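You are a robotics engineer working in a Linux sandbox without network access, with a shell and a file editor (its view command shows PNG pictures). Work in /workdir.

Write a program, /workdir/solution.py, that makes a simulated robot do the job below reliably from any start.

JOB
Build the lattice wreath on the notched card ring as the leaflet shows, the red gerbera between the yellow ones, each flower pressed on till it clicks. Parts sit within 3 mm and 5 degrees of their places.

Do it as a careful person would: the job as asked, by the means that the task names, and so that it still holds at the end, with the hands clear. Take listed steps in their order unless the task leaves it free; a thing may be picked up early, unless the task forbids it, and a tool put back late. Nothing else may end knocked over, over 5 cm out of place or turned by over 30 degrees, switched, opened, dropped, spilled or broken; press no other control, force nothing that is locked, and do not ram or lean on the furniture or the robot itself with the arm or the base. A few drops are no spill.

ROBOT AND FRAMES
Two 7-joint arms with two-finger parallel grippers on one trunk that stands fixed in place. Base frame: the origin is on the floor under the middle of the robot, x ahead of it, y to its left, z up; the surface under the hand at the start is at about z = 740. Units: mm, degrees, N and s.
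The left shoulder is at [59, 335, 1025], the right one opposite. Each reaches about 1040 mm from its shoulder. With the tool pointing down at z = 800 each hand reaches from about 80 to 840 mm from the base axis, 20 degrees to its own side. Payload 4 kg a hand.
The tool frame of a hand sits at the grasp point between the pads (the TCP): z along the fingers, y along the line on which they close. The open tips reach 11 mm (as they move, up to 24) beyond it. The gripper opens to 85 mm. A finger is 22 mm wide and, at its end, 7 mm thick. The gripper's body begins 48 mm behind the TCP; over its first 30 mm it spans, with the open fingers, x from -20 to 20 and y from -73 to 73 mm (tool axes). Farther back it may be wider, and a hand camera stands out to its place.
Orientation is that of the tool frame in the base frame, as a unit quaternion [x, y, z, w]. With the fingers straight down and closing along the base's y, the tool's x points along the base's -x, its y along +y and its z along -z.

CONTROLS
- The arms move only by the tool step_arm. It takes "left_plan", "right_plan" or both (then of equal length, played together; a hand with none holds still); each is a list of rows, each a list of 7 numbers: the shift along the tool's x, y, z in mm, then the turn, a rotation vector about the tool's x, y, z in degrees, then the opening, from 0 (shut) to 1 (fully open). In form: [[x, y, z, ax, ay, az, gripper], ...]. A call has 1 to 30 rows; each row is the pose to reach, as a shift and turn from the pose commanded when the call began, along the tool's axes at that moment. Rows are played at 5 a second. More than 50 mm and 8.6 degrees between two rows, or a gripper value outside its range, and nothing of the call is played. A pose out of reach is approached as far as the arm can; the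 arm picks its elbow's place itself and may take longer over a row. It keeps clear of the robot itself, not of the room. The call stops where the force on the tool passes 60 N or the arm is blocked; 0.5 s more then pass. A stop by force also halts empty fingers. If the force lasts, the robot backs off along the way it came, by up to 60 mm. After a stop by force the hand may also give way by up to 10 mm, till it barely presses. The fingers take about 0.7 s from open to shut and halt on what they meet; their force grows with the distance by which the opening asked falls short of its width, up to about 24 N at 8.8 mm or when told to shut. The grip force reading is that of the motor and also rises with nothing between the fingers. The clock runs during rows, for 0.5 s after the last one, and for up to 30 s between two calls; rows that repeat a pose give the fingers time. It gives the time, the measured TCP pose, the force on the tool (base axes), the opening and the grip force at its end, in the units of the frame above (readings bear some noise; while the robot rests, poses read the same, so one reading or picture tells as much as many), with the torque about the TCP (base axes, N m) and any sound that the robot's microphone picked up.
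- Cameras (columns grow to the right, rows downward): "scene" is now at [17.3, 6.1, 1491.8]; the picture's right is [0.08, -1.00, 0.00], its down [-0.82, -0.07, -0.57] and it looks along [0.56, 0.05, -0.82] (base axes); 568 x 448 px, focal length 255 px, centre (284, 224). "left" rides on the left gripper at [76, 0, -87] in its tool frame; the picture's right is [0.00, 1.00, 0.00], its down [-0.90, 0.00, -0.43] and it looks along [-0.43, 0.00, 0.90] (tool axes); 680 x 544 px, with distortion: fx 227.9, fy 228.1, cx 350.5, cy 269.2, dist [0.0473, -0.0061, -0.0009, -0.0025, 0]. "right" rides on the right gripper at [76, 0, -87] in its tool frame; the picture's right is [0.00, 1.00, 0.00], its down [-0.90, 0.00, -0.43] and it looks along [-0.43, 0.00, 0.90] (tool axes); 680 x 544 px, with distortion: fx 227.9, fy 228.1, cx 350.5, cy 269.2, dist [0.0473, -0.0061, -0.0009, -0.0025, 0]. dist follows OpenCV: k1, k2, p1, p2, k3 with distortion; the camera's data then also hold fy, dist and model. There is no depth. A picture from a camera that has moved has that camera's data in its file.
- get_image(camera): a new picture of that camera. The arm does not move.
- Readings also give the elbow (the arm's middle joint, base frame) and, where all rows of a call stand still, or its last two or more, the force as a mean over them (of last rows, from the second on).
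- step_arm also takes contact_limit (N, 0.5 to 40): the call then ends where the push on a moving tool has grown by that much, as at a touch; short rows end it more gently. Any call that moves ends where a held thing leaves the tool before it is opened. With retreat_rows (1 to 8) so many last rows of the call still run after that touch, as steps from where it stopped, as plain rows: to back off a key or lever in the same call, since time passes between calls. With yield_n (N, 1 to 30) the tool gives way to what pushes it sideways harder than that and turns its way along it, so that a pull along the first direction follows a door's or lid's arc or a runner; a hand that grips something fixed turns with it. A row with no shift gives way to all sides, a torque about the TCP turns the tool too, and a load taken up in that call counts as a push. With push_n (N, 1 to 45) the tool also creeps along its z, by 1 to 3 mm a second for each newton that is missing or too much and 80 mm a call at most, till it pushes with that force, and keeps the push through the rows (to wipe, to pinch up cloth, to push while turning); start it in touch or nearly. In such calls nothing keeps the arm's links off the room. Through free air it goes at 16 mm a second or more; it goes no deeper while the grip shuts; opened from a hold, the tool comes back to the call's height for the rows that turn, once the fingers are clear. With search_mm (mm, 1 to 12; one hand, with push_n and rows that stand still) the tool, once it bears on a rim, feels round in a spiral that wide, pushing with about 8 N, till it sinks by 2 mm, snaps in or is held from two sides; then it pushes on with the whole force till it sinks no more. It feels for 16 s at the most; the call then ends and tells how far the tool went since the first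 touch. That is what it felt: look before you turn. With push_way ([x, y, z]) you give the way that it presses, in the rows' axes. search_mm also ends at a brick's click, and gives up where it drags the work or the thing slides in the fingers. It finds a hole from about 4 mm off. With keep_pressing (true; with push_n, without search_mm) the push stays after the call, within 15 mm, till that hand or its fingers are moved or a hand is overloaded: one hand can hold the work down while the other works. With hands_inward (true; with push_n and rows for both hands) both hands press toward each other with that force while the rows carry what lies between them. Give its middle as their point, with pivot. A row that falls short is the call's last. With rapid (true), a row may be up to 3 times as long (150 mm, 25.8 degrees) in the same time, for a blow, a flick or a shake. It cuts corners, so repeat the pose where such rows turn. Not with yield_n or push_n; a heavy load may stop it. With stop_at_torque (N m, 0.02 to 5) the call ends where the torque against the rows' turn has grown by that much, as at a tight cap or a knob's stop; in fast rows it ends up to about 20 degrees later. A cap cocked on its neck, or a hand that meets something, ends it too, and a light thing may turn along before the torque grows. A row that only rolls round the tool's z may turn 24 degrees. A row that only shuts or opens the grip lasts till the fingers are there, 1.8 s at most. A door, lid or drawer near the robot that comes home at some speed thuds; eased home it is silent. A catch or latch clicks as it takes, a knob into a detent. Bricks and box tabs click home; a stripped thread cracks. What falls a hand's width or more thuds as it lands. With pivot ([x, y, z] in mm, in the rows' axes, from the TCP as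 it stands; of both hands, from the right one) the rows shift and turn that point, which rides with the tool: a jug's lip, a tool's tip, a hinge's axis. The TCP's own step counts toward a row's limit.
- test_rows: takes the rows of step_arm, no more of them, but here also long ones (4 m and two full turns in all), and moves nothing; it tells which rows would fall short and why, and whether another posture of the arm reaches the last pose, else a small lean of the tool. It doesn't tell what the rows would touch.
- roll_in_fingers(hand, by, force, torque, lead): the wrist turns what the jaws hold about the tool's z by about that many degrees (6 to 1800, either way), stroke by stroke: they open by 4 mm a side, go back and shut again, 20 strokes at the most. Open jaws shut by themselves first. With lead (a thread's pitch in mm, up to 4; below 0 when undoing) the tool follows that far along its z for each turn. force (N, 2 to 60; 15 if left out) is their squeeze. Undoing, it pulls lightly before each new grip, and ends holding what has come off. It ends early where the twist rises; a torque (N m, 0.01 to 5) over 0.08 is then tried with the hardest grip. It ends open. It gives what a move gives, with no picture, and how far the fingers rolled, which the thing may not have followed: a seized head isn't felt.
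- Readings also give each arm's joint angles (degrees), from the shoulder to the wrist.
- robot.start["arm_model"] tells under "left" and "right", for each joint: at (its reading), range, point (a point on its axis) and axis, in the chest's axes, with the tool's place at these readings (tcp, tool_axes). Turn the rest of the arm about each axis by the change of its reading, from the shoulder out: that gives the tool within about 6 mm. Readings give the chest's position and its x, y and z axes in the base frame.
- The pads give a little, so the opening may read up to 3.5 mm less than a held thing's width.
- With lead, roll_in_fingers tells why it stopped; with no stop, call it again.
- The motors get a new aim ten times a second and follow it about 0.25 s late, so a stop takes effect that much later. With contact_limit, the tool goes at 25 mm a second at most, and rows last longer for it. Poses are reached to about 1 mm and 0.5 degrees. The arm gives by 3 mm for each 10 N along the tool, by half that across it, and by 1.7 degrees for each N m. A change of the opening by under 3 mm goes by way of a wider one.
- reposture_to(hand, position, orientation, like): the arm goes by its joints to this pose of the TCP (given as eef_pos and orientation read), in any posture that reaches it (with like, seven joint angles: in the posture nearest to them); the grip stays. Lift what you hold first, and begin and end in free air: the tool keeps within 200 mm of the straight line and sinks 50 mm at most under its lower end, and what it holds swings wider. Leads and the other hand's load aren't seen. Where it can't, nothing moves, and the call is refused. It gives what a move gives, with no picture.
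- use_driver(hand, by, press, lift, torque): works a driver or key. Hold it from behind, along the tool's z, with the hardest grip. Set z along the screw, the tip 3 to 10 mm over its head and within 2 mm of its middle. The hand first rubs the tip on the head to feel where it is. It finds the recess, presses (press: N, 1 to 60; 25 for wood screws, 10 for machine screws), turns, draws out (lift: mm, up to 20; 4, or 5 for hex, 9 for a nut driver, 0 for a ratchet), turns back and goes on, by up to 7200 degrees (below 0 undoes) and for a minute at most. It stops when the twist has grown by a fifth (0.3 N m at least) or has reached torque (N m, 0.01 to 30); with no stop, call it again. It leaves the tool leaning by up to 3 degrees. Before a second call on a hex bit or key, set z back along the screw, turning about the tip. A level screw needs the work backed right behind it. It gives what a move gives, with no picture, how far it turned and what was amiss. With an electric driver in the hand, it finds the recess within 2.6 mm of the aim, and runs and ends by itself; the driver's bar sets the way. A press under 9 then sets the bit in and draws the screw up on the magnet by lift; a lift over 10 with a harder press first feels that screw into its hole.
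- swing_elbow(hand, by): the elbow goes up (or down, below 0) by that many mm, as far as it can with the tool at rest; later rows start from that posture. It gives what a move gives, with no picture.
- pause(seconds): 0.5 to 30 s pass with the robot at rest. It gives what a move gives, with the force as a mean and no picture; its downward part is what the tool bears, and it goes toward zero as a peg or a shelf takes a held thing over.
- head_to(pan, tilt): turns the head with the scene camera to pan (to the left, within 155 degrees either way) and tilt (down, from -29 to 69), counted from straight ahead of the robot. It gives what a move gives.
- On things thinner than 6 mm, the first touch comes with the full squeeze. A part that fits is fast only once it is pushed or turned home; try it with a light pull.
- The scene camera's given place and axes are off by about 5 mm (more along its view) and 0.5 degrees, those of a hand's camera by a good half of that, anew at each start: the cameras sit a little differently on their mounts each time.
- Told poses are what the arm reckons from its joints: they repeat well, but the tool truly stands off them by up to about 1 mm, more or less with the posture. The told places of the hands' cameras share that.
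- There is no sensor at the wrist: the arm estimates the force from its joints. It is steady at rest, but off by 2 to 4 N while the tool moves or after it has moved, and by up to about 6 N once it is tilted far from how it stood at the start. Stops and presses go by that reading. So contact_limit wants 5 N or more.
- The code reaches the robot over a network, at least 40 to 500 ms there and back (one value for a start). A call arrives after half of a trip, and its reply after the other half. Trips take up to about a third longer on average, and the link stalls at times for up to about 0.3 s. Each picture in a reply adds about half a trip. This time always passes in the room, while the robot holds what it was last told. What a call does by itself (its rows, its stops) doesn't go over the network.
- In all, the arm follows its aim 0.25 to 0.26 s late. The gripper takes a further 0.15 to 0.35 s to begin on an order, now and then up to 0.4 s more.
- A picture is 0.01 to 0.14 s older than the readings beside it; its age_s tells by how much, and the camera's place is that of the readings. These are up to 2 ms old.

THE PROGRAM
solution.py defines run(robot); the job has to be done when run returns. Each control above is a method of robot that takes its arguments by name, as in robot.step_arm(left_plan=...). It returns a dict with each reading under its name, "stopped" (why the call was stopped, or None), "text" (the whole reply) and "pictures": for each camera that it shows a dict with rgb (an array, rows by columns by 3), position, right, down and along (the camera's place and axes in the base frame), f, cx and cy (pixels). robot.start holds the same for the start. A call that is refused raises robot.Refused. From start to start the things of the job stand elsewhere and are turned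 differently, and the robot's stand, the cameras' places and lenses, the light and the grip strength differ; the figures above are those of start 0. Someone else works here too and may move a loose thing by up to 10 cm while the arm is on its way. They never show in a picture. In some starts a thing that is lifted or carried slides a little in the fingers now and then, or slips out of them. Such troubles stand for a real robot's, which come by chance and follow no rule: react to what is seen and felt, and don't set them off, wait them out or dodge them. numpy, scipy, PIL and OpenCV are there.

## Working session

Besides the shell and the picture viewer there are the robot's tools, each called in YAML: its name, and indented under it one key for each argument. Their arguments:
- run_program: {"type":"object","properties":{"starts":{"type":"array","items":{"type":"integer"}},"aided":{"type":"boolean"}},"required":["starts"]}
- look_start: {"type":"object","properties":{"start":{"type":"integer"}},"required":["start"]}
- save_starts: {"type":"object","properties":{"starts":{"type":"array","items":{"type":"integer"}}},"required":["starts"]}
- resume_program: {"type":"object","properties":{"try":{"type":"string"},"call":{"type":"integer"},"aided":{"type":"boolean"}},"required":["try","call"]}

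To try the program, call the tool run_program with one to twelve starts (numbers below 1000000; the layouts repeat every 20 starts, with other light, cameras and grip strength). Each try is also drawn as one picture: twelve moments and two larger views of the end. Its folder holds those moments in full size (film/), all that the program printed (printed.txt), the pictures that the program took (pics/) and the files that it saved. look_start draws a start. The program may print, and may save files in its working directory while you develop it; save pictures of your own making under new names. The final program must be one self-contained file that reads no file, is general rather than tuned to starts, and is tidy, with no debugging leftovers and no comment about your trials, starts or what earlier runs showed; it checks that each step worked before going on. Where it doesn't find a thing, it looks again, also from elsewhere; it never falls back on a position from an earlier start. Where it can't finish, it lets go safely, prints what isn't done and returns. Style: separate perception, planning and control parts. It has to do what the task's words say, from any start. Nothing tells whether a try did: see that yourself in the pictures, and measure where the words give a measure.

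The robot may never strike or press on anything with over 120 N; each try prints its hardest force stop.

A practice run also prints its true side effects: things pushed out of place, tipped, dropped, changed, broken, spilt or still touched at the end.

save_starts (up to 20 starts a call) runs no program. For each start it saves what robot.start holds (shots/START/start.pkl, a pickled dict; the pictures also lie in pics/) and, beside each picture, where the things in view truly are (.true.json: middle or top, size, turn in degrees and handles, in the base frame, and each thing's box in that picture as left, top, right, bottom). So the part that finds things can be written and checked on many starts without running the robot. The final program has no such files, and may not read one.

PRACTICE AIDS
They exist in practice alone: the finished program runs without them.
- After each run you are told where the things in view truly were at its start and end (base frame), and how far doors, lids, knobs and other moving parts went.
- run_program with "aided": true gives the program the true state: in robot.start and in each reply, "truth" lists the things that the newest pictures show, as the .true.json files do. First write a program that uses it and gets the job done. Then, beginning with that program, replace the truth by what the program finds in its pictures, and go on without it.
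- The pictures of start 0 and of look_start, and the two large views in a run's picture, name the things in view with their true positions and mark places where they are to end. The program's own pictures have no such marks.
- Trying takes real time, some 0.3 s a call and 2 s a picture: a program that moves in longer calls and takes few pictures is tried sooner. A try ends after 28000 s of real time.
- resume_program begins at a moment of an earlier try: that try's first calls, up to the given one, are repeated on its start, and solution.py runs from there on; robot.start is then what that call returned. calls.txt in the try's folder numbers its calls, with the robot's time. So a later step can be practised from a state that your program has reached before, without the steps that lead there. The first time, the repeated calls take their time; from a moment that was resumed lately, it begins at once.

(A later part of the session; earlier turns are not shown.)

```bash
cd /workdir && cat build.sh && wc -l src/*.py && cat src/a_model.py src/b_view.py
```

```text
#!/bin/bash
cd /workdir; cat src/[a-z]_*.py > tmp/sol.py; cp tmp/sol.py solution.py
if [ "$1" = dev ]; then cat src/dev.py >> solution.py; fi
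  185 src/a_model.py
  184 src/b_view.py
  235 src/c_ring.py
  366 src/d_parts.py
   56 src/dev.py
  226 src/e_plan.py
   34 src/explib.py
  156 src/f_control.py
  414 src/g_job.py
 1856 total
"""Builds the lattice wreath: two layers of sticks, the plait, four ferns, five flowers.

The file has five parts: the model of the kit and the robot, perception, planning,
control, and the job that ties them together. Units are mm, degrees and newtons.
"""
from dataclasses import dataclass
from functools import cached_property

import cv2
import numpy as np
from scipy import ndimage
from scipy.optimize import least_squares, minimize
from scipy.spatial.transform import Rotation

# ======================================================================================
# Model: the kit, the robot and a little geometry
# ======================================================================================

TABLE = 740.0                       # each arm's heights are shifted so that this holds

RING_OUTER, RING_INNER, RING_HEIGHT = 144.0, 116.0, 20.0
NOTCH_PITCH, NOTCH_WIDTH, NOTCH_PLAY = 38.0, 8.3, 1.5
STICK_LENGTH = {"short": 226.0, "long": 264.0}
STICK_RADIUS = 3.5
LAYER_HEIGHT = (8.5, 15.5)          # of the sticks' axes, in the deep and shallow notches

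PEG_CIRCLE, PEG_HEIGHT = 130.0, 53.0
PEG_ANGLES = (-8.5, -45.0, -81.5, 116.5, 153.5)
PLAIT_WIDTH, PLAIT_HEIGHT, EYELET_HEIGHT = 33.0, 14.0, 15.0
COLLAR_RADIUS, HOLE_RADIUS, COLLAR_HEIGHT = 8.0, 3.4, 9.0
LEAF_STATIONS = (8, 15, 25, 35, 45, 55, 65, 75, 85, 95, 101)    # from the collar's middle
LEAF_HALF_WIDTHS = (1.5, 7, 13, 16, 17, 16.5, 14, 10, 6, 2, 0)
LEAF_HEIGHT = 3.0
FLOWER_RADIUS = {"yellow": 27.5, "red": 27.5, "white": 22.0}
PETAL_HEIGHT, FLOWER_SEAT = 17.0, 43.0

# What the leaflet shows, by peg: the fern's turn from the outward direction, the flower.
FERN_TURNS = {0: 100.3, 2: -100.3, 3: -100.3, 4: 100.3}
FLOWER_COLOURS = {0: "yellow", 1: "red", 2: "yellow", 3: "white", 4: "white"}

SIDE = {"left": 1.0, "right": -1.0}
SHOULDER = np.array([59.0, 335.0, 1025.0])
ARM_SPAN, WRIST_TO_TCP, FULL_OPENING = 722.0, 310.0, 85.0
TOOL_DOWN = np.diag([-1.0, 1.0, -1.0])
CAMERA_PLACE = np.array([76.2, 0.0, -86.8])
CAMERA_AXES = np.array([[0, 1, 0], [-0.90278, 0, -0.4301], [-0.4301, 0, 0.90278]]).T
UP = np.array([0.0, 0.0, 1.0])


def unit(vector):
    return vector / (np.linalg.norm(vector, axis=-1, keepdims=True) + 1e-12)


def heading(angle):
    """The level unit vector(s) at this angle from the x axis."""
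    angle = np.radians(angle)
    return np.stack([np.cos(angle), np.sin(angle), np.zeros_like(angle)], axis=-1)


def angle_of(vector):
    return float(np.degrees(np.arctan2(vector[1], vector[0])))


def wrap(angle, period=360.0):
    return (angle + period / 2) % period - period / 2


def turn(vector):
    return Rotation.from_rotvec(np.array(vector, float), degrees=True).as_matrix()


def turn_vector(matrix):
    return Rotation.from_matrix(matrix).as_rotvec(degrees=True)


def at_height(point, height):
    """The point above or below this one that lies so high over the table."""
    return np.array([point[0], point[1], TABLE + height])


def level_distance(a, b):
    return np.linalg.norm((np.asarray(a) - b)[..., :2], axis=-1)


def segment_distance(points, a, b):
    """Distance of points from the segment a-b, seen from above."""
    span, offset = (b - a)[:2], (points - a)[..., :2]
    share = np.clip(offset @ span / (span @ span + 1e-9), 0, 1)
    return np.linalg.norm(offset - share[..., None] * span, axis=-1)


def tip_reach(opening):
    """How far the finger tips stand beyond the TCP at this opening."""
    return np.sqrt(57.15 ** 2 - (opening / 2 - 5.5) ** 2) - 32.9


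@dataclass
class Frame:
    """A rigid placement: its origin and its axes, as columns."""
    origin: np.ndarray
    axes: np.ndarray

    @staticmethod
    def level(origin, yaw):
        return Frame(np.array(origin, float), turn(UP * yaw))

    def __call__(self, points):
        return np.asarray(points, float) @ self.axes.T + self.origin

    def __matmul__(self, other):
        return Frame(self(other.origin), self.axes @ other.axes)

    def inverse(self):
        return Frame(-self.origin @ self.axes, self.axes.T)

    def moved(self, shift, rotation=(0, 0, 0)):
        """Shifted, and turned about its own origin, along the outer axes."""
        return Frame(self.origin + shift, turn(rotation) @ self.axes)

    @property
    def yaw(self):
        return angle_of(self.axes[:, 0])

    @property
    def tilt(self):
        return float(np.degrees(np.arccos(np.clip(self.axes[2, 2], -1, 1))))


@dataclass(eq=False)
class Part:
    """A piece of the kit and where it is.

    A stick's frame is at its middle, x along it. A fern's is under its collar, x towards
    the leaf's tip. A flower's is under its hub, and the plait's under its middle.
    """
    kind: str                       # short, long, fern, plait, or a flower's colour
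    frame: Frame
    length: float = 0.0             # of a stick, as far as it was seen

    @property
    def place(self):
        return self.frame.origin

    @property
    def ends(self):
        if self.kind == "fern":
            return self.frame([[0, 0, 0], [LEAF_STATIONS[-1], 0, 0]])
        return self.frame([[-self.length / 2, 0, 0], [self.length / 2, 0, 0]])


@dataclass(frozen=True)
class Slot:
    """A pair of notches. Layer 0 runs along the ring's y, layer 1 along its x."""
    layer: int
    index: int

    @property
    def kind(self):
        return "short" if abs(self.index) == 2 else "long"

    @property
    def frame(self):
        yaw = 90.0 * (1 - self.layer)
        across = heading(yaw + 90) * NOTCH_PITCH * self.index
        return Frame.level(across + UP * LAYER_HEIGHT[self.layer], yaw)

    @property
    def free_span(self):
        """Half of the length over which the stick is clear of the ring."""
        return float(np.sqrt(RING_INNER ** 2 - (NOTCH_PITCH * self.index) ** 2))


SLOTS = [Slot(layer, index) for layer in (0, 1) for index in (0, -1, 1, -2, 2)]
PEGS = heading(np.array(PEG_ANGLES)) * PEG_CIRCLE


def stick_between(a, b):
    along = unit(b - a)
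    across = unit(np.cross(UP, along))
    length = float(np.linalg.norm(b - a))
    kind = min(STICK_LENGTH, key=lambda name: abs(STICK_LENGTH[name] - length))
    axes = np.column_stack([along, across, np.cross(along, across)])
    return Part(kind, Frame((a + b) / 2, axes), length)


# ======================================================================================
# Perception: pictures
# ======================================================================================

def blur(image, sigma):
    return cv2.GaussianBlur(np.asarray(image, np.float32), (0, 0), sigma)


def ramp(values, low, high):
    return np.clip((values - low) / (high - low), 0, 1).astype(np.float32)


def correlate(image, kernel):
    return cv2.filter2D(np.asarray(image, np.float32), -1, kernel.astype(np.float32),
                        borderType=cv2.BORDER_CONSTANT)


def band(inner, outer, scale, extent=None):
    """A kernel that averages over the distances from inner to outer."""
    half = int(np.ceil((extent or outer) * scale)) + 1
    radius = np.hypot(*np.mgrid[-half:half + 1, -half:half + 1])
    kernel = np.clip(outer * scale - radius + 0.5, 0, 1)
    if inner > 0:
        kernel = kernel * np.clip(radius - inner * scale + 0.5, 0, 1)
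    return kernel / kernel.sum()


def row_peaks(scores):
    """For each row: where it is highest, to a fraction of a step, and how high."""
    index = scores[:, 1:-1].argmax(axis=1) + 1
    before, top, after = (scores[np.arange(len(scores)), index + k] for k in (-1, 0, 1))
    fraction = np.clip((before - after) / (2 * (before - 2 * top + after) - 1e-9), -1, 1)
    return index + fraction, np.where(top >= np.maximum(before, after), top, 0.0)


class Grid:
    """Evenly spaced points on a frame's x-y plane: rows along x, columns along y."""

    def __init__(self, frame, half_x, half_y, scale):
        self.frame, self.scale = frame, scale
        self.x, self.y = (np.arange(-int(half * scale), int(half * scale) + 1) / scale
                          for half in (half_x, half_y))
        self.points = (frame.origin + self.x[:, None, None] * frame.axes[:, 0]
                       + self.y[None, :, None] * frame.axes[:, 1])

    def peak(self, score):
        """The point with the highest score, and that score."""
        inner = score[1:-1, 1:-1]
        i, j = np.unravel_index(inner.argmax(), inner.shape)
        (di, dj), _ = row_peaks(np.array([score[i:i + 3, j + 1], score[i + 1, j:j + 3]]))
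        point = self.frame([self.x[i] + di / self.scale, self.y[j] + dj / self.scale, 0])
        return point, float(inner[i, j])

    def peaks(self, score, least, apart):
        """The cells with the locally highest scores, best first."""
        size = 2 * int(apart * self.scale) + 1
        tops = (score >= ndimage.maximum_filter(score, size)) & (score > least)
        return sorted(map(tuple, np.argwhere(tops)), key=lambda cell: -score[cell])


class View:
    """A picture with its camera. Colours are taken relative to the table's green."""

    def __init__(self, picture, mount=np.zeros(6), height_error=0.0, opening=None):
        self.rgb = np.asarray(picture["rgb"])
        self.focal = np.array([picture["f"], picture.get("fy", picture["f"])], float)
        self.middle = np.array([picture["cx"], picture["cy"]], float) - 0.5
        self.distortion = np.array(picture.get("dist", np.zeros(5)), float)
        self.opening = opening
        axes = np.column_stack([picture["right"], picture["down"], picture["along"]])
        self.told = Frame(picture["position"] - UP * height_error, turn(turn_vector(axes)))
        self.tool = self.told @ Frame(CAMERA_PLACE, CAMERA_AXES).inverse()
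        self.camera = self.mounted(mount)

    def mounted(self, mount):
        """The camera's frame if it is so far off its nominal seat."""
        return self.told @ Frame(mount[:3], turn(mount[3:]))

    def project(self, points, camera=None):
        camera = camera or self.camera
        local = (points - camera.origin) @ camera.axes
        depth = np.maximum(local[..., 2], 1e-3)
        x, y = np.clip(local[..., 0] / depth, -2, 2), np.clip(local[..., 1] / depth, -2, 2)
        k1, k2, p1, p2, k3 = self.distortion
        r2 = x * x + y * y
        gain = 1 + r2 * (k1 + r2 * (k2 + r2 * k3))
        bent = [x * gain + 2 * p1 * x * y + p2 * (r2 + 2 * x * x),
                y * gain + 2 * p2 * x * y + p1 * (r2 + 2 * y * y)]
        return np.stack(bent, axis=-1) * self.focal + self.middle

    @staticmethod
    def read(image, pixels):
        return cv2.remap(image, pixels.astype(np.float32), None, cv2.INTER_LINEAR)

    def sample(self, points, *images):
        """The images' values at a two-dimensional array of points in space."""
        pixels = self.project(points)
        values = [self.read(image, pixels) for image in images]
        return values if len(values) > 1 else values[0]

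    def footprint(self, height, scale):
        """A level grid over what the picture shows well enough."""
        drop = self.camera.origin[2] - TABLE
        ahead = self.camera.origin + self.camera.axes[:, 2] * drop
        half = min(1.5 * drop, 750.0)
        return Grid(Frame.level(at_height(ahead, height), 0), half, half, scale)

    @cached_property
    def clear(self):
        """One where the picture shows the room, zero on the gripper and the border."""
        mask = np.zeros(self.rgb.shape[:2], np.float32)
        mask[2:-2, 2:-2] = 1
        if self.opening is None:
            return mask
        half, tip = self.opening / 2, tip_reach(self.opening)
        boxes = [(12.5, half - 0.5, half + 9, tip - 40, tip + 1),
                 (11, half + 5, half + 17, tip - 45, tip - 3),
                 (17, half - 0.5, half + 30, tip - 52, tip - 36),
                 (22, half * 0.6 - 1, half + 38, tip - 75, tip - 46),
                 (25, 0, 110, -90, -46)]
        for side in (-1, 1):
            for x, y0, y1, z0, z1 in boxes:
                corners = [[a, side * b, c] for a in (-x, x) for b in (y0, y1) for c in (z0, z1)]
                pixels = self.project(self.tool(corners)).round().astype(np.int32)
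                cv2.fillConvexPoly(mask, cv2.convexHull(pixels), 0)
        return mask

    @cached_property
    def relative(self):
        """The logarithm of each colour channel over that of the table."""
        logs = np.log(blur(self.rgb, 0.6) + 8)
        some = logs[::3, ::3][self.clear[::3, ::3] > 0]
        red, green, blue = some.T
        table = ((green > red + 0.015) & (green > blue + 0.05) & (green < blue + 0.36)
                 & (green > 4.2) & (green < 5.55))
        return logs - np.median(some[table] if table.sum() > 50 else some, axis=0)

    @cached_property
    def warm(self):
        """Red over green: high on card, wood, brass and petals."""
        return (self.relative[..., 0] - self.relative[..., 1]) * self.clear

    @cached_property
    def rich(self):
        """Green over blue: high on what is yellow or leaf green, below zero on white."""
        return (self.relative[..., 1] - self.relative[..., 2]) * self.clear

    @cached_property
    def bright(self):
        return blur(self.rgb[..., 0] * 0.7 + self.rgb[..., 1] * 0.3, 0.6)

    @cached_property
    def straw(self):
        """High on the sticks."""
        warm = np.maximum(self.warm, 0)
        return warm + np.clip(self.rich, 0, 2.5 * warm)

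    @cached_property
    def leafy(self):
        """Near one on the ferns."""
        red, green = blur(self.rgb[..., 0], 0.6), blur(self.rgb[..., 1], 0.6)
        return (ramp(self.rich - 1.2 * self.warm, 0.06, 0.18) * ramp(green - red, 4, 12)
                * ramp(self.warm - 0.2 * np.minimum(self.rich, 0.3), 0.07, 0.02))

    @cached_property
    def bare(self):
        """Near one on the bare table."""
        return ramp(np.hypot(1.3 * self.warm, self.rich), 0.17, 0.11) * self.clear


def triangulate(views, points):
    """The point nearest to the sight lines through these points, and their miss."""
    across = [np.eye(3) - np.outer(ray, ray)
              for ray in (unit(p - view.camera.origin) for view, p in zip(views, points))]
    point = np.linalg.solve(sum(across), sum(m @ p for m, p in zip(across, points)))
    return point, max(np.linalg.norm(m @ (point - p)) for m, p in zip(across, points))


def seen_at(view, point, height):
    """Where the sight line through a point is so high over the table."""
    eye = view.camera.origin
    return eye + (point - eye) * (TABLE + height - eye[2]) / (point[2] - eye[2])
```

```bash
cd /workdir && cat src/c_ring.py
```

```text
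# ======================================================================================
# Perception: the ring, the lattice in it, and the hand cameras' seats
# ======================================================================================

@dataclass
class Edges:
    """Model points, each with a line in the picture on which it was found."""
    points: np.ndarray
    pixels: np.ndarray
    normals: np.ndarray
    glare: np.ndarray               # one where a bright face may look too large
    expected: int

    def __add__(self, other):
        arrays = ("points", "pixels", "normals", "glare")
        return Edges(*(np.concatenate([getattr(self, a), getattr(other, a)]) for a in arrays),
                     self.expected + other.expected)

    def misses(self, view, frame, spread, camera=None):
        offsets = view.project(frame(self.points), camera) - self.pixels
        return (offsets * self.normals).sum(axis=1) + spread * self.glare


def find_hoops(view):
    """Middles of the ring-sized hoops in view, as (point, roughness of the surface)."""
    grid = view.footprint(RING_HEIGHT - 4, 0.33)
    warm, bare, clear = view.sample(grid.points, view.warm, view.bare, view.clear)
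    solid = ramp(warm, 0.04, 0.11)

    def share(image, inner, outer):
        kernel = band(inner, outer, grid.scale)
        return correlate(image, kernel) / np.maximum(correlate(clear, kernel), 0.4)

    score = (share(solid, RING_INNER + 3, RING_OUTER - 3) - 1
             + 0.5 * share(bare, 75, RING_INNER - 8)
             + 0.5 * share(bare, RING_OUTER + 5, RING_OUTER + 20))
    circles = heading(np.arange(0, 360.0)) * np.arange(123, 138.0, 2)[:, None, None]
    hoops = []
    for cell in grid.peaks(score, 0.42, 100):
        bright, seen = view.sample(grid.points[cell] + circles, view.bright, view.clear)
        grain = np.abs(np.log((bright + 8) / (np.roll(bright, 2, axis=1) + 8)))
        hoops.append((at_height(grid.points[cell], 0), float(np.percentile(grain[seen > 0.5], 40))))
    return hoops


def ring_outline(filled):
    """Points on the edges of the ring's top face, with normals that lead off the face."""
    points, normals = [], []
    outward = heading(np.arange(1, 360, 2.0))
    for radius, sign in ((RING_OUTER, 1), (RING_INNER, -1)):
        to_notch = np.abs(np.abs(outward[:, :2, None]) * radius - NOTCH_PITCH * np.arange(3))
        whole = to_notch.min(axis=(1, 2)) > 6.5
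        points += list(outward[whole] * radius)
        normals += list(outward[whole] * sign)
    for slot in SLOTS:
        if slot in filled:
            continue
        frame, end = slot.frame, STICK_LENGTH[slot.kind] / 2 + NOTCH_PLAY
        for way in (-1, 1):
            for side in (-1, 1):
                for along in np.arange(slot.free_span + 6, end - 2, 2.5):
                    points.append(frame([way * along, side * NOTCH_WIDTH / 2, 0]))
                    normals.append(-side * frame.axes[:, 1])
                points.append(frame([way * end, side, 0]))
                normals.append(-way * frame.axes[:, 0])
    return np.array(points) * [1, 1, 0] + UP * RING_HEIGHT, np.array(normals)


def picture_normals(view, points, normals):
    """Pixels of points on level lines, and the lines' normals in the picture."""
    pixels = view.project(points)
    along = unit(view.project(points + np.cross(normals, UP)) - pixels)
    across = view.project(points + normals) - pixels
    return pixels, unit(across - along * (across * along).sum(axis=1, keepdims=True))


def match_outline(view, ring, filled, reach):
    """Looks for the top face's edges within so many pixels of where they should be."""
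    points, normals = ring_outline(filled)
    pixels, across = picture_normals(view, ring(points), normals @ ring.axes.T)
    steps = np.arange(-reach - 1, reach + 1.01, 0.5)
    lines = pixels[:, None] + across[:, None] * steps[:, None]
    values = view.read(view.bright, lines)
    seen = view.read(view.clear, lines).min(axis=1) > 0.99
    index, drop = row_peaks(values[:, :-3] - values[:, 3:])
    pixels = pixels + across * (steps[0] + 0.5 * (index + 1.5))[:, None]
    found = seen & (drop > 6)
    return Edges(points[found], pixels[found], across[found], np.ones(found.sum()), seen.sum())


def stick_middles(view, points, along, reach):
    """Looks sideways from each point for a stick: its middle, its contrast, and if seen."""
    across = unit(np.cross(along, points - view.camera.origin))
    steps = np.arange(-reach - 5.5, reach + 5.51, 0.5)
    straw, clear = view.sample(points[:, None] + across[:, None] * steps[:, None],
                               view.straw, view.clear)
    rise = straw[:, 6:] - straw[:, :-6]
    index, contrast = row_peaks(np.sqrt(np.maximum(rise[:, :-14], 0)
                                        * np.maximum(-rise[:, 14:], 0)))
    middles = points + across * (steps[0] + 0.5 * (index + 10))[:, None]
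    return middles, contrast, clear.min(axis=1) > 0.99


def match_lattice(view, ring, filled, reach):
    """Looks for the laid sticks within so many mm of where they should be."""
    rows = [(slot.frame, np.arange(8 - slot.free_span, slot.free_span - 8, 5)) for slot in filled]
    points = np.concatenate([f.origin + np.outer(x, f.axes[:, 0]) for f, x in rows])
    along = np.concatenate([np.tile(f.axes[:, 0], (len(x), 1)) for f, x in rows]) @ ring.axes.T
    middles, contrast, seen = stick_middles(view, ring(points), along, reach)
    found = seen & (contrast > max(0.06, 0.55 * np.percentile(contrast * seen, 90)))
    pixels, across = picture_normals(view, middles, np.cross(UP, along))
    return Edges(points[found], pixels[found], across[found], np.zeros(found.sum()), seen.sum())


def fit_ring(view, ring, filled=(), covered=False, slack=1.0):
    """Refines the ring's frame on its edges and its sticks; None if they aren't there.

    Slack is how far, in mm, the camera's own place may be off.
    """
    change = np.zeros(7)
    stiffness = np.array([0.01, 0.01, 3 / slack, 20 / slack, 20 / slack, 0.05, 3])
    for reach in (6, 3, 2):
        frame = ring.moved(change[:3], change[3:6])
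        edges = match_lattice(view, frame, filled, reach) if filled else None
        if not covered:
            outline = match_outline(view, frame, filled, reach)
            edges = edges + outline if edges else outline
        if len(edges.points) < 40:
            return None

        def misses(x):
            return edges.misses(view, ring.moved(x[:3], x[3:6]), x[6])

        change = least_squares(lambda x: np.r_[misses(x), x * stiffness], change,
                               loss="soft_l1", f_scale=0.3, max_nfev=25).x
    if (np.abs(misses(change)) < 0.8).sum() < max(35, 0.42 * edges.expected):
        return None
    return ring.moved(change[:3], change[3:6]), edges


def best_ring_yaw(view, middle, near, filled):
    """The turn, within 45 degrees of near, at which the notches or the sticks show."""
    def evidence(yaw):
        ring, total = Frame.level(middle, yaw), 0.0
        for slot in filled or SLOTS:
            if filled:
                along, lift, image = np.arange(-80.0, 81, 8), 0.0, view.straw
            else:
                along = np.outer([-1, 1], slot.free_span + np.arange(4, 16, 2)).ravel()
                lift, image = RING_HEIGHT - LAYER_HEIGHT[slot.layer], -view.bright
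            local = [[[x, y, lift] for x in along] for y in (-10, 0, 10)]
            values, clear = view.sample((ring @ slot.frame)(local), image, view.clear)
            total += ((values[1] - values[::2].max(axis=0)) * clear.min(axis=0)).sum()
        return total
    return max(near + np.arange(-45, 45, 1.5), key=evidence)


def locate_ring(view, guess, filled=(), covered=False, slack=1.0, search=False):
    """The ring's frame and edges in this view, looked for afresh if it has moved."""
    fit = None if search else fit_ring(view, guess, filled, covered, slack)
    if fit and level_distance(fit[0].origin, guess.origin) < 3:
        return fit
    for middle, _ in find_hoops(view):
        if level_distance(middle, guess.origin) < 150:
            yaw = best_ring_yaw(view, middle, guess.yaw, filled)
            return fit_ring(view, Frame.level(middle, yaw), filled, covered, slack) or fit
    return fit


def turn_to_pegs(views, ring):
    """The notches repeat every quarter turn; the pegs tell which quarter is meant."""
    def evidence(frame):
        total = 0.0
        for view in views:
            for foot in frame(PEGS):
                shaft = foot + np.outer(np.arange(PEG_HEIGHT - 12, PEG_HEIGHT, 2), UP)
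                across = unit(np.cross(UP, foot - view.camera.origin))
                lines = shaft + across * np.array([-5, 0, 5])[:, None, None]
                warm, clear = view.sample(lines, view.warm, view.clear)
                total += (np.maximum(warm[1] - warm[::2].max(axis=0), 0) * clear.min(axis=0)).sum()
        return total
    return max((Frame.level(ring.origin, ring.yaw + 90 * k) for k in range(4)), key=evidence)


def calibrate_mount(views, guess):
    """How a hand's camera sits, from views of the empty ring: (mount, ring) or None."""
    fits = [(view, locate_ring(view, guess, slack=30, search=True)) for view in views]
    fits = [(view, *fit) for view, fit in fits if fit]
    if len(fits) < max(4, len(views) - 1):
        return None
    first = Frame.level(at_height(fits[0][1].origin, 0), fits[0][1].yaw)
    arm_stiffness = np.array([1.2, 1.2, 1.2, 6, 6, 6, 1])

    def ring_of(x):
        return first.moved([x[6], x[7], 0], UP * x[8])

    def residuals(x):
        own = x[9:].reshape(-1, 7)
        parts = [x[:6] * [0.15, 0.15, 0.15, 1.5, 1.5, 1.5], (own * arm_stiffness).ravel()]
        for (view, _, edges), error in zip(fits, own):
            camera = view.mounted(x[:6]).moved(error[:3], error[3:6])
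            misses = edges.misses(view, ring_of(x), error[6], camera)
            parts.append(misses / (1 + (misses / 0.4) ** 2) ** 0.25)
        return np.concatenate(parts)

    x = least_squares(residuals, np.zeros(9 + 7 * len(fits)), method="lm", ftol=1e-5).x
    if np.abs(x[9:].reshape(-1, 7)[:, :3]).max() > 2.0:
        return None
    return x[:6], ring_of(x)


def stick_is_seated(view, ring, slot):
    """Seen from the side, a stick that rides on a notch's rim is off its line."""
    frame = ring @ slot.frame
    along = np.arange(10 - slot.free_span, slot.free_span - 10, 3)
    points = frame.origin + np.outer(along, frame.axes[:, 0])
    middles, contrast, seen = stick_middles(view, points, frame.axes[:, 0], 4)
    found = seen & (contrast > max(0.06, 0.55 * np.percentile(contrast, 85)))
    if found.sum() < max(12, 0.4 * seen.sum()):
        return False
    across = unit(np.cross(frame.axes[:, 0], frame.origin - view.camera.origin))
    line, _ = robust_line(along[found], (middles - points)[found] @ across)
    half = STICK_LENGTH[slot.kind] / 2
    return bool(np.abs(np.polyval(line, [-half, half])).max() < 2.0)


def robust_line(x, y, tolerance=0.8):
    """The straight line that most of the points lie on, and which of them do."""
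    i, j = np.triu_indices(len(x), max(1, len(x) // 4))
    slope = (y[j] - y[i]) / (x[j] - x[i])
    misses = np.abs(y - y[i, None] - slope[:, None] * (x - x[i, None]))
    on_line = misses[np.minimum(misses, tolerance).sum(axis=1).argmin()] < tolerance
    return np.polyfit(x[on_line], y[on_line], 1), on_line
```

```bash
cd /workdir && cat src/d_parts.py
```

```text
# ======================================================================================
# Perception: sticks
# ======================================================================================

def ridge_lines(view):
    """Rough straight runs of stick-wide, straw-coloured ridge, as pairs of end points."""
    grid = view.footprint(10, 0.8)
    straw = blur(view.sample(grid.points, view.straw), 1.8)
    xx, yy, xy = (cv2.Sobel(straw, -1, *order) / 4 for order in ((0, 2), (2, 0), (1, 1)))
    spread = np.hypot((xx - yy) / 2, xy)
    strength = spread - (xx + yy) / 2 - np.abs(spread + (xx + yy) / 2)
    slope = np.hypot(*np.gradient(straw))
    crest = (strength > 0.012) & (slope < 0.9 * strength) & (straw > 0.15)
    points = grid.points[crest]
    directions = np.degrees(np.arctan2(2 * xy, xx - yy))[crest] / 2
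    angles = (directions.round().astype(int)[:, None] + np.arange(-6, 7)) % 180
    offsets = ((points - grid.frame.origin)[:, None] * heading(angles + 90.0)).sum(axis=2)
    votes = angles * 1000 + (offsets / 3 + 500).astype(int)
    unused, lines = np.ones(len(points), bool), []
    while unused.any() and len(lines) < 30:
        counts = np.bincount(votes[unused].ravel())
        if counts.max() < 45:
            break
        voters = members = unused & (votes == counts.argmax()).any(axis=1)
        for _ in range(3):
            middle = points[members].mean(axis=0)
            along = np.linalg.svd(points[members] - middle, full_matrices=False)[2][0]
            members = voters | (unused & (np.abs((points - middle) @ np.cross(UP, along)) < 3)
                                & (np.abs(wrap(directions - angle_of(along), 180)) < 15))
        unused = unused & ~members
        stations = np.sort((points[members] - middle) @ along)
        runs = np.split(stations, np.flatnonzero(np.diff(stations) > 6) + 1)
        stations = np.concatenate([run for run in runs if np.ptp(run) > 10] or [stations[:1]])
        for run in np.split(stations, np.flatnonzero(np.diff(stations) > 100) + 1):
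            if np.ptp(run) > 70:
                lines.append((middle + along * run[0], middle + along * run[-1]))
    return lines


@dataclass
class Trace:
    """A stick as one view shows it; its height is only assumed."""
    ends: np.ndarray
    ends_seen: tuple
    yellowness: float


def trace_stick(view, a, b, reach=4.0):
    """Follows the stick that lies about from a to b, to its ends."""
    middle, along, half = (a + b) / 2, unit(b - a), np.linalg.norm(b - a) / 2
    for span in (reach, 2.5):
        stations = np.arange(-half, half, 3.0)
        points = middle + np.outer(stations, along)
        middles, contrast, seen = stick_middles(view, points, along, span)
        found = seen & (contrast > max(0.06, 0.4 * np.percentile(contrast, 85)))
        if found.sum() < 12:
            return None
        across = unit(np.cross(along, middle - view.camera.origin))
        (slope, shift), on_line = robust_line(stations[found], (middles - points)[found] @ across)
        middle, along = middle + across * shift, unit(along + across * slope)
    strip = Grid(Frame(middle, np.column_stack([along, across, UP])), half + 170, 7.5, 2)
    straw, warm, rich, leafy, clear = view.sample(strip.points, view.straw, view.warm,
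                                                  view.rich, view.leafy, view.clear)
    core, flanks = np.abs(strip.y) <= 2.5, np.abs(strip.y) >= 6
    profile = straw[:, core].mean(axis=1) - 0.7 * straw[:, flanks].min(axis=1)
    sure = np.searchsorted(strip.x, stations[found][on_line])
    on_stick = profile > 0.42 * np.median(profile[sure])
    unseen = clear[:, core].min(axis=1) < 0.99
    hidden = unseen | (leafy[:, core].mean(axis=1) > 0.3)
    runs, _ = ndimage.label(ndimage.binary_closing(on_stick | hidden, np.ones(24)))
    run = np.flatnonzero(on_stick & (runs == np.bincount(runs[sure]).argmax()))
    if len(run) < 80:
        return None
    ends_seen = tuple(not unseen[max(0, i - 10):i + 10].any() for i in run[[0, -1]])
    yellowness = rich[run][:, core].mean() / max(warm[run][:, core].mean(), 0.01)
    return Trace(middle + np.outer(strip.x[run[[0, -1]]], along), ends_seen, float(yellowness))


def find_sticks(view):
    sticks = []
    for a, b in ridge_lines(view):
        trace = trace_stick(view, a, b)
        if not trace or trace.yellowness < 0.8:
            continue
        stick = stick_between(*(seen_at(view, end, 10) for end in trace.ends))
        around = view.sample(Grid(stick.frame, stick.length / 2, 25, 0.5).points, view.bare)
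        known = any(segment_distance(stick.place, *other.ends) < 5
                    and abs(wrap(stick.frame.yaw - other.frame.yaw, 180)) < 5 for other in sticks)
        if 120 < stick.length < 310 and around.mean() > 0.15 and not known:
            sticks.append(stick)
    return sticks


def measure_stick(above, aside, guess):
    """A stick's pose, from a view from over it and one from the side."""
    trace = trace_stick(above, *guess.ends, reach=11)
    if not trace or trace.yellowness < 0.5 or not any(trace.ends_seen):
        return None
    best_score, best = 0.0, None
    shares = np.linspace(0, 1, 50)[:, None]
    heights = np.arange(2.0, 40, 1.5)
    low, high = (np.array([seen_at(above, end, h) for h in heights]) for end in trace.ends)
    across = unit(np.cross(UP, high[0] - low[0])) * 7.5
    for start in low:
        lines = start + shares * (high - start)[:, None]
        on, left, right = (aside.sample(lines + k * across, aside.straw) for k in (0, 1, -1))
        scores = (on - (left + right) / 2).mean(axis=1)
        if scores.max() > best_score:
            best_score, best = scores.max(), (start, high[scores.argmax()])
    second = best and trace_stick(aside, *best, reach=3)
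    if not second:
        return None
    normal = np.cross(*(second.ends - aside.camera.origin))
    rays = trace.ends - above.camera.origin
    depths = (aside.camera.origin - above.camera.origin) @ normal / (rays @ normal)
    stick = stick_between(*(above.camera.origin + rays * depths[:, None]))
    return stick if stick.length > 120 and stick.ends[:, 2].min() > TABLE - 3 else None


def covered_points(view, stick):
    """The points of a stick at which something lies on it."""
    strip = Grid(stick.frame, stick.length / 2 + 6, 1.5, 1)
    straw, leafy, clear = (values.mean(axis=1) for values in
                           view.sample(strip.points, view.straw, view.leafy, view.clear))
    inside = np.abs(strip.x) < stick.length / 2 - 3
    missing = (straw < 0.3 * np.median(straw)) & (clear > 0.99)
    cut_short = stick.length < STICK_LENGTH[stick.kind] - 6
    return strip.points[missing & (inside | (cut_short & (leafy > 0.5))), 1]


def held_stick_end(view, stick):
    """How far from the stick's assumed middle its end under the camera is, or None.

    The end has to show against the table.
    """
    along = stick.frame.axes[:, 0] * np.sign(stick.frame.axes[:, 0] @ view.tool.axes[:, 0])
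    across = unit(np.cross(along, stick.place - view.camera.origin))
    strip = Grid(Frame(stick.place + along * 110, np.column_stack([along, across, UP])), 60, 8, 4)
    warm, clear = view.sample(strip.points, view.warm, view.clear)
    profile = (warm[:, np.abs(strip.y) <= 2].mean(axis=1)
               - warm[:, np.abs(strip.y) >= 6].mean(axis=1))
    seen = clear.min(axis=1) > 0.99
    level = np.percentile(profile * seen, 85)
    end = np.cumsum(seen * ((profile > 0.35 * level) - 0.45)).argmax()
    if level < 0.06 or not 20 < end < len(profile) - 20 or not seen[end + 8]:
        return None
    window = profile[end - 16:end + 17]
    index, _ = row_peaks((window[:-5] - window[5:])[None])
    return float(110 + strip.x[end] + (index[0] - 13.5) / strip.scale)


# ======================================================================================
# Perception: ferns
# ======================================================================================

def fern_outline_distance(x, y):
    """About how far outside a fern's outline a point of its own plane lies."""
    half_width = np.interp(x, LEAF_STATIONS, LEAF_HALF_WIDTHS)
    beyond = np.maximum(np.maximum(LEAF_STATIONS[0] - x, x - LEAF_STATIONS[-1]), 0)
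    return np.minimum(np.abs(y) - half_width + beyond, np.hypot(x, y) - COLLAR_RADIUS - 1)


def find_ferns(view):
    grid = view.footprint(5, 0.4)
    leafy, warm, rich, bare, clear = view.sample(
        grid.points, blur(view.leafy, 1), view.warm, view.rich, view.bare, view.clear)
    collar_green = correlate(leafy * np.clip(rich - 1.2 * warm, 0, 1), band(0, 8, grid.scale))
    x, y = np.mgrid[-44:45, -44:45] / grid.scale
    distance = [fern_outline_distance(x * c + y * s, y * c - x * s)
                for c, s, _ in heading(np.arange(0, 360, 6.0))]
    scores = np.array([correlate(leafy, (d < 0) / (d < 0).sum()
                                 - (np.abs(d - 5) < 4) / (np.abs(d - 5) < 4).sum())
                       for d in distance])
    on_table = correlate(bare, band(0, 45, grid.scale)) > 0.2 * clear
    score = (scores.max(axis=0) + 0.6 * collar_green) * (scores.max(axis=0) > 0.25) * on_table
    ferns = []
    for i, j in grid.peaks(score, 0.62, 8):
        fern = Part("fern", Frame.level(at_height(grid.points[i, j], 0),
                                        6.0 * scores[:, i, j].argmax()))
        if all(level_distance(fern.ends.mean(axis=0), other.ends.mean(axis=0)) > 30
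               and segment_distance(fern.place, *other.ends) > 15 for other in ferns):
            ferns.append(fern)
    return ferns


def rim_strength(image, radius, scale, extent):
    """For each cell: how much the image rises outward across a circle around it."""
    return correlate(image, band(radius, radius + 1.5, scale, extent)
                     - band(radius - 1.5, radius, scale, extent))


def find_collar(view, top, reach):
    """The middle of a collar's top face, near this frame and in its plane, and a score."""
    grid = Grid(top, reach + 11, reach + 11, 3)
    warm, rich, green, clear = view.sample(grid.points, view.warm, view.rich,
                                           view.relative[..., 1].copy(), view.clear)
    collar_green = np.clip(rich - 1.5 * warm, 0, 1) * ramp(warm, 0.05, -0.02)
    face = correlate(collar_green, band(0, COLLAR_RADIUS, 3))
    rim = rim_strength(collar_green, COLLAR_RADIUS, 3, 10)
    hole = np.clip(rim_strength(green, HOLE_RADIUS, 3, 10), 0, 1)
    score = np.sqrt(np.maximum(face + rim, 0) * hole) * clear
    near = np.hypot(grid.x[:, None], grid.y) < reach + 1
    return grid.peak(score * near)


def fit_leaf(views, fern, free_pitch):
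    """Turns a fern about its collar till its leaf matches the views; (frame, score)."""
    x, y = np.meshgrid(np.arange(14.0, 108), np.arange(-26.0, 27), indexing="ij")
    distance = fern_outline_distance(x, y)
    inside, outside = (distance < 0) & (distance > -7), (distance > 0) & (distance < 7)
    weights = inside / inside.sum() - outside / outside.sum()
    points = np.stack([x, y, np.full_like(x, LEAF_HEIGHT - COLLAR_HEIGHT)], axis=-1)
    top = Frame(fern(UP * COLLAR_HEIGHT), fern.axes)

    def posed(angles):
        return top @ Frame(np.zeros(3), turn(UP * angles[0]) @ turn([0, angles[1], 0]))

    def score(angles):
        return np.mean([(view.sample(posed(angles)(points), view.leafy) * weights).sum()
                        for view in views])

    pitches = np.arange(-24, 25, 6.0) if free_pitch else [0.0]
    yaw, pitch = max(((a, b) for a in np.arange(-24, 25, 3.0) for b in pitches), key=score)
    if free_pitch:
        yaw, pitch = max(((yaw + a, pitch + b) for a in (-2, -1, 0, 1, 2)
                          for b in np.arange(-4.5, 5, 1.5)), key=score)
    best = max(((yaw + a, pitch) for a in np.arange(-2, 2.1, 0.25)), key=score)
    return posed(best) @ Frame.level(-UP * COLLAR_HEIGHT, 0), float(score(best))


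def measure_fern(above, aside, guess):
    """A fern's pose, from a view from over it and one from the side."""
    top = Frame.level(at_height(guess.place, COLLAR_HEIGHT), guess.frame.yaw)
    first, score = find_collar(above, top, 12)
    if score < 0.15:
        return None
    second, score = find_collar(aside, Frame.level(seen_at(above, first, 22), 0), 16)
    top, miss = triangulate([above, aside], [first, second])
    if score < 0.12 or miss > 1.5 or top[2] < TABLE + 4:
        return None
    level = Frame.level(top - UP * COLLAR_HEIGHT, guess.frame.yaw)
    frame, score = fit_leaf([above, aside], level, True)
    return Part("fern", frame) if score > 0.2 else None


# ======================================================================================
# Perception: flowers
# ======================================================================================

def petal_map(view, colour):
    """Near one on petals of this colour."""
    if colour == "red":
        return ramp(view.warm - np.maximum(view.rich, 0), 0.45, 0.7)
    if colour == "yellow":
        return ramp(view.rich - 0.8 * view.warm, 0.08, 0.25) * ramp(view.warm, 0.03, 0.09)
    return ramp(-view.rich, 0.04, 0.11) * ramp(view.relative[..., 2], 0.05, 0.2)


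def find_flowers(view):
    grid = view.footprint(PETAL_HEIGHT, 0.6)
    bare, heart = view.sample(grid.points, view.bare, petal_map(view, "yellow"))
    flowers = []
    for colour, radius in FLOWER_RADIUS.items():
        petals = view.sample(grid.points, petal_map(view, colour))
        around = band(radius + 3, radius + 12, grid.scale)
        score = correlate(petals, band(10, radius - 3, grid.scale)) - correlate(petals, around)
        score *= correlate(bare, around) > 0.15
        if colour == "white":
            score *= correlate(heart, band(0, 8, grid.scale)) > 0.3
        flowers += [Part(colour, Frame.level(at_height(grid.points[cell], 0), 0))
                    for cell in grid.peaks(score, 0.5, 30)]
    return flowers


def flower_middle(view, colour, petals_frame, reach):
    """The middle of a flower's ring of petals, near this frame and in its plane."""
    radius = FLOWER_RADIUS[colour]
    grid = Grid(petals_frame, reach + radius + 6, reach + radius + 6, 2)
    petals, clear = view.sample(grid.points, petal_map(view, colour), view.clear)
    rim = band(radius - 8, radius - 2, 2, radius + 4) - band(radius - 2, radius + 4, 2)
    near = np.hypot(grid.x[:, None], grid.y) < reach + 1
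    return grid.peak(correlate(petals * clear, rim) * near)


def measure_flower(above, aside, guess):
    """A flower's pose, from a view from over it and one from the side."""
    petals = Frame.level(at_height(guess.place, PETAL_HEIGHT), 0)
    (first, score), (second, other) = (flower_middle(view, guess.kind, petals, 18)
                                       for view in (above, aside))
    middle, miss = triangulate([above, aside], [first, second])
    if min(score, other) < 0.35 or miss > 2:
        return None
    return Part(guess.kind, Frame.level(middle - UP * PETAL_HEIGHT, 0))


# ======================================================================================
# Perception: the plait
# ======================================================================================

def eyelet_score(view, grid):
    """High at the middle of a smooth washer with a sharp hole and a sharp rim."""
    colours = view.sample(grid.points, view.relative)
    slopes = [np.gradient(blur(image, 0.5 * grid.scale), 1 / grid.scale)
              for image in (colours[..., 1], 2 * (colours[..., 1] - colours[..., 2]))]
    xx, yy, xy = (sum(s[a] * s[b] for s in slopes) for a, b in ((0, 0), (1, 1), (0, 1)))
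    damping = xx + yy + 0.06 ** 2
    rims = band(2.8, 4.2, grid.scale, 9) + band(7.3, 8.7, grid.scale, 9)
    half = len(rims) // 2
    x, y = np.mgrid[-half:half + 1, -half:half + 1]
    twice = 2 * np.arctan2(y, x)
    roundness = (correlate((xx - yy) / damping, rims * np.cos(twice))
                 + correlate(2 * xy / damping, rims * np.sin(twice))) / 2
    return roundness * (view.sample(grid.points, view.clear) > 0.99)


def find_eyelets(view, plait, reach):
    """The eyelets that show near where they should be, as (place in the plait, point)."""
    found = []
    for local in PEGS + UP * EYELET_HEIGHT:
        grid = Grid(Frame(plait(local), plait.axes), reach + 11, reach + 11, 2)
        near = np.hypot(grid.x[:, None], grid.y) < reach + 1
        point, score = grid.peak(eyelet_score(view, grid) * near)
        if score > 0.42:
            found.append((local, point))
    return found


def find_plait(view, near):
    """The plait's rough frame, from its hoop and the pattern of its eyelets."""
    for middle, roughness in find_hoops(view):
        if roughness < 0.028 or level_distance(middle, near) > 150:
            continue
        grid = Grid(Frame.level(at_height(middle, EYELET_HEIGHT), 0), 155, 155, 1.5)
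        score = ndimage.maximum_filter(eyelet_score(view, grid), 15)
        yaws = np.arange(0, 360, 1.0)
        cells = (heading(yaws[:, None] + PEG_ANGLES) * PEG_CIRCLE - grid.x[0]) * grid.scale
        cells = cells.round().astype(int)
        support = np.maximum(score[cells[..., 0], cells[..., 1]] - 0.3, 0).sum(axis=1)
        support = ndimage.uniform_filter1d(support, 3, mode="wrap")
        plait = Frame.level(middle, yaws[support.argmax()])
        if len(find_eyelets(view, plait, 9)) >= 3:
            return plait
    return None


def fit_plait(sightings, plait, pivot, stiffness):
    """Moves the plait's frame till its eyelets lie on the sight lines.

    A sighting is (place in the plait, the camera's place, a point on the sight line).
    The stiffness holds back each of three shifts and three turns about the pivot.
    Gives the frame and the largest miss.
    """
    local, eyes, points = (np.array(column) for column in zip(*sightings))
    rays = unit(points - eyes)
    handle = Frame(pivot, np.eye(3))

    def posed(x):
        return handle.moved(x[:3], x[3:]) @ handle.inverse() @ plait

    def misses(x):
        return np.cross(posed(x)(local) - eyes, rays)

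    x = least_squares(lambda x: np.r_[misses(x).ravel(), x * stiffness], np.zeros(6)).x
    return posed(x), float(np.linalg.norm(misses(x), axis=1).max())
```

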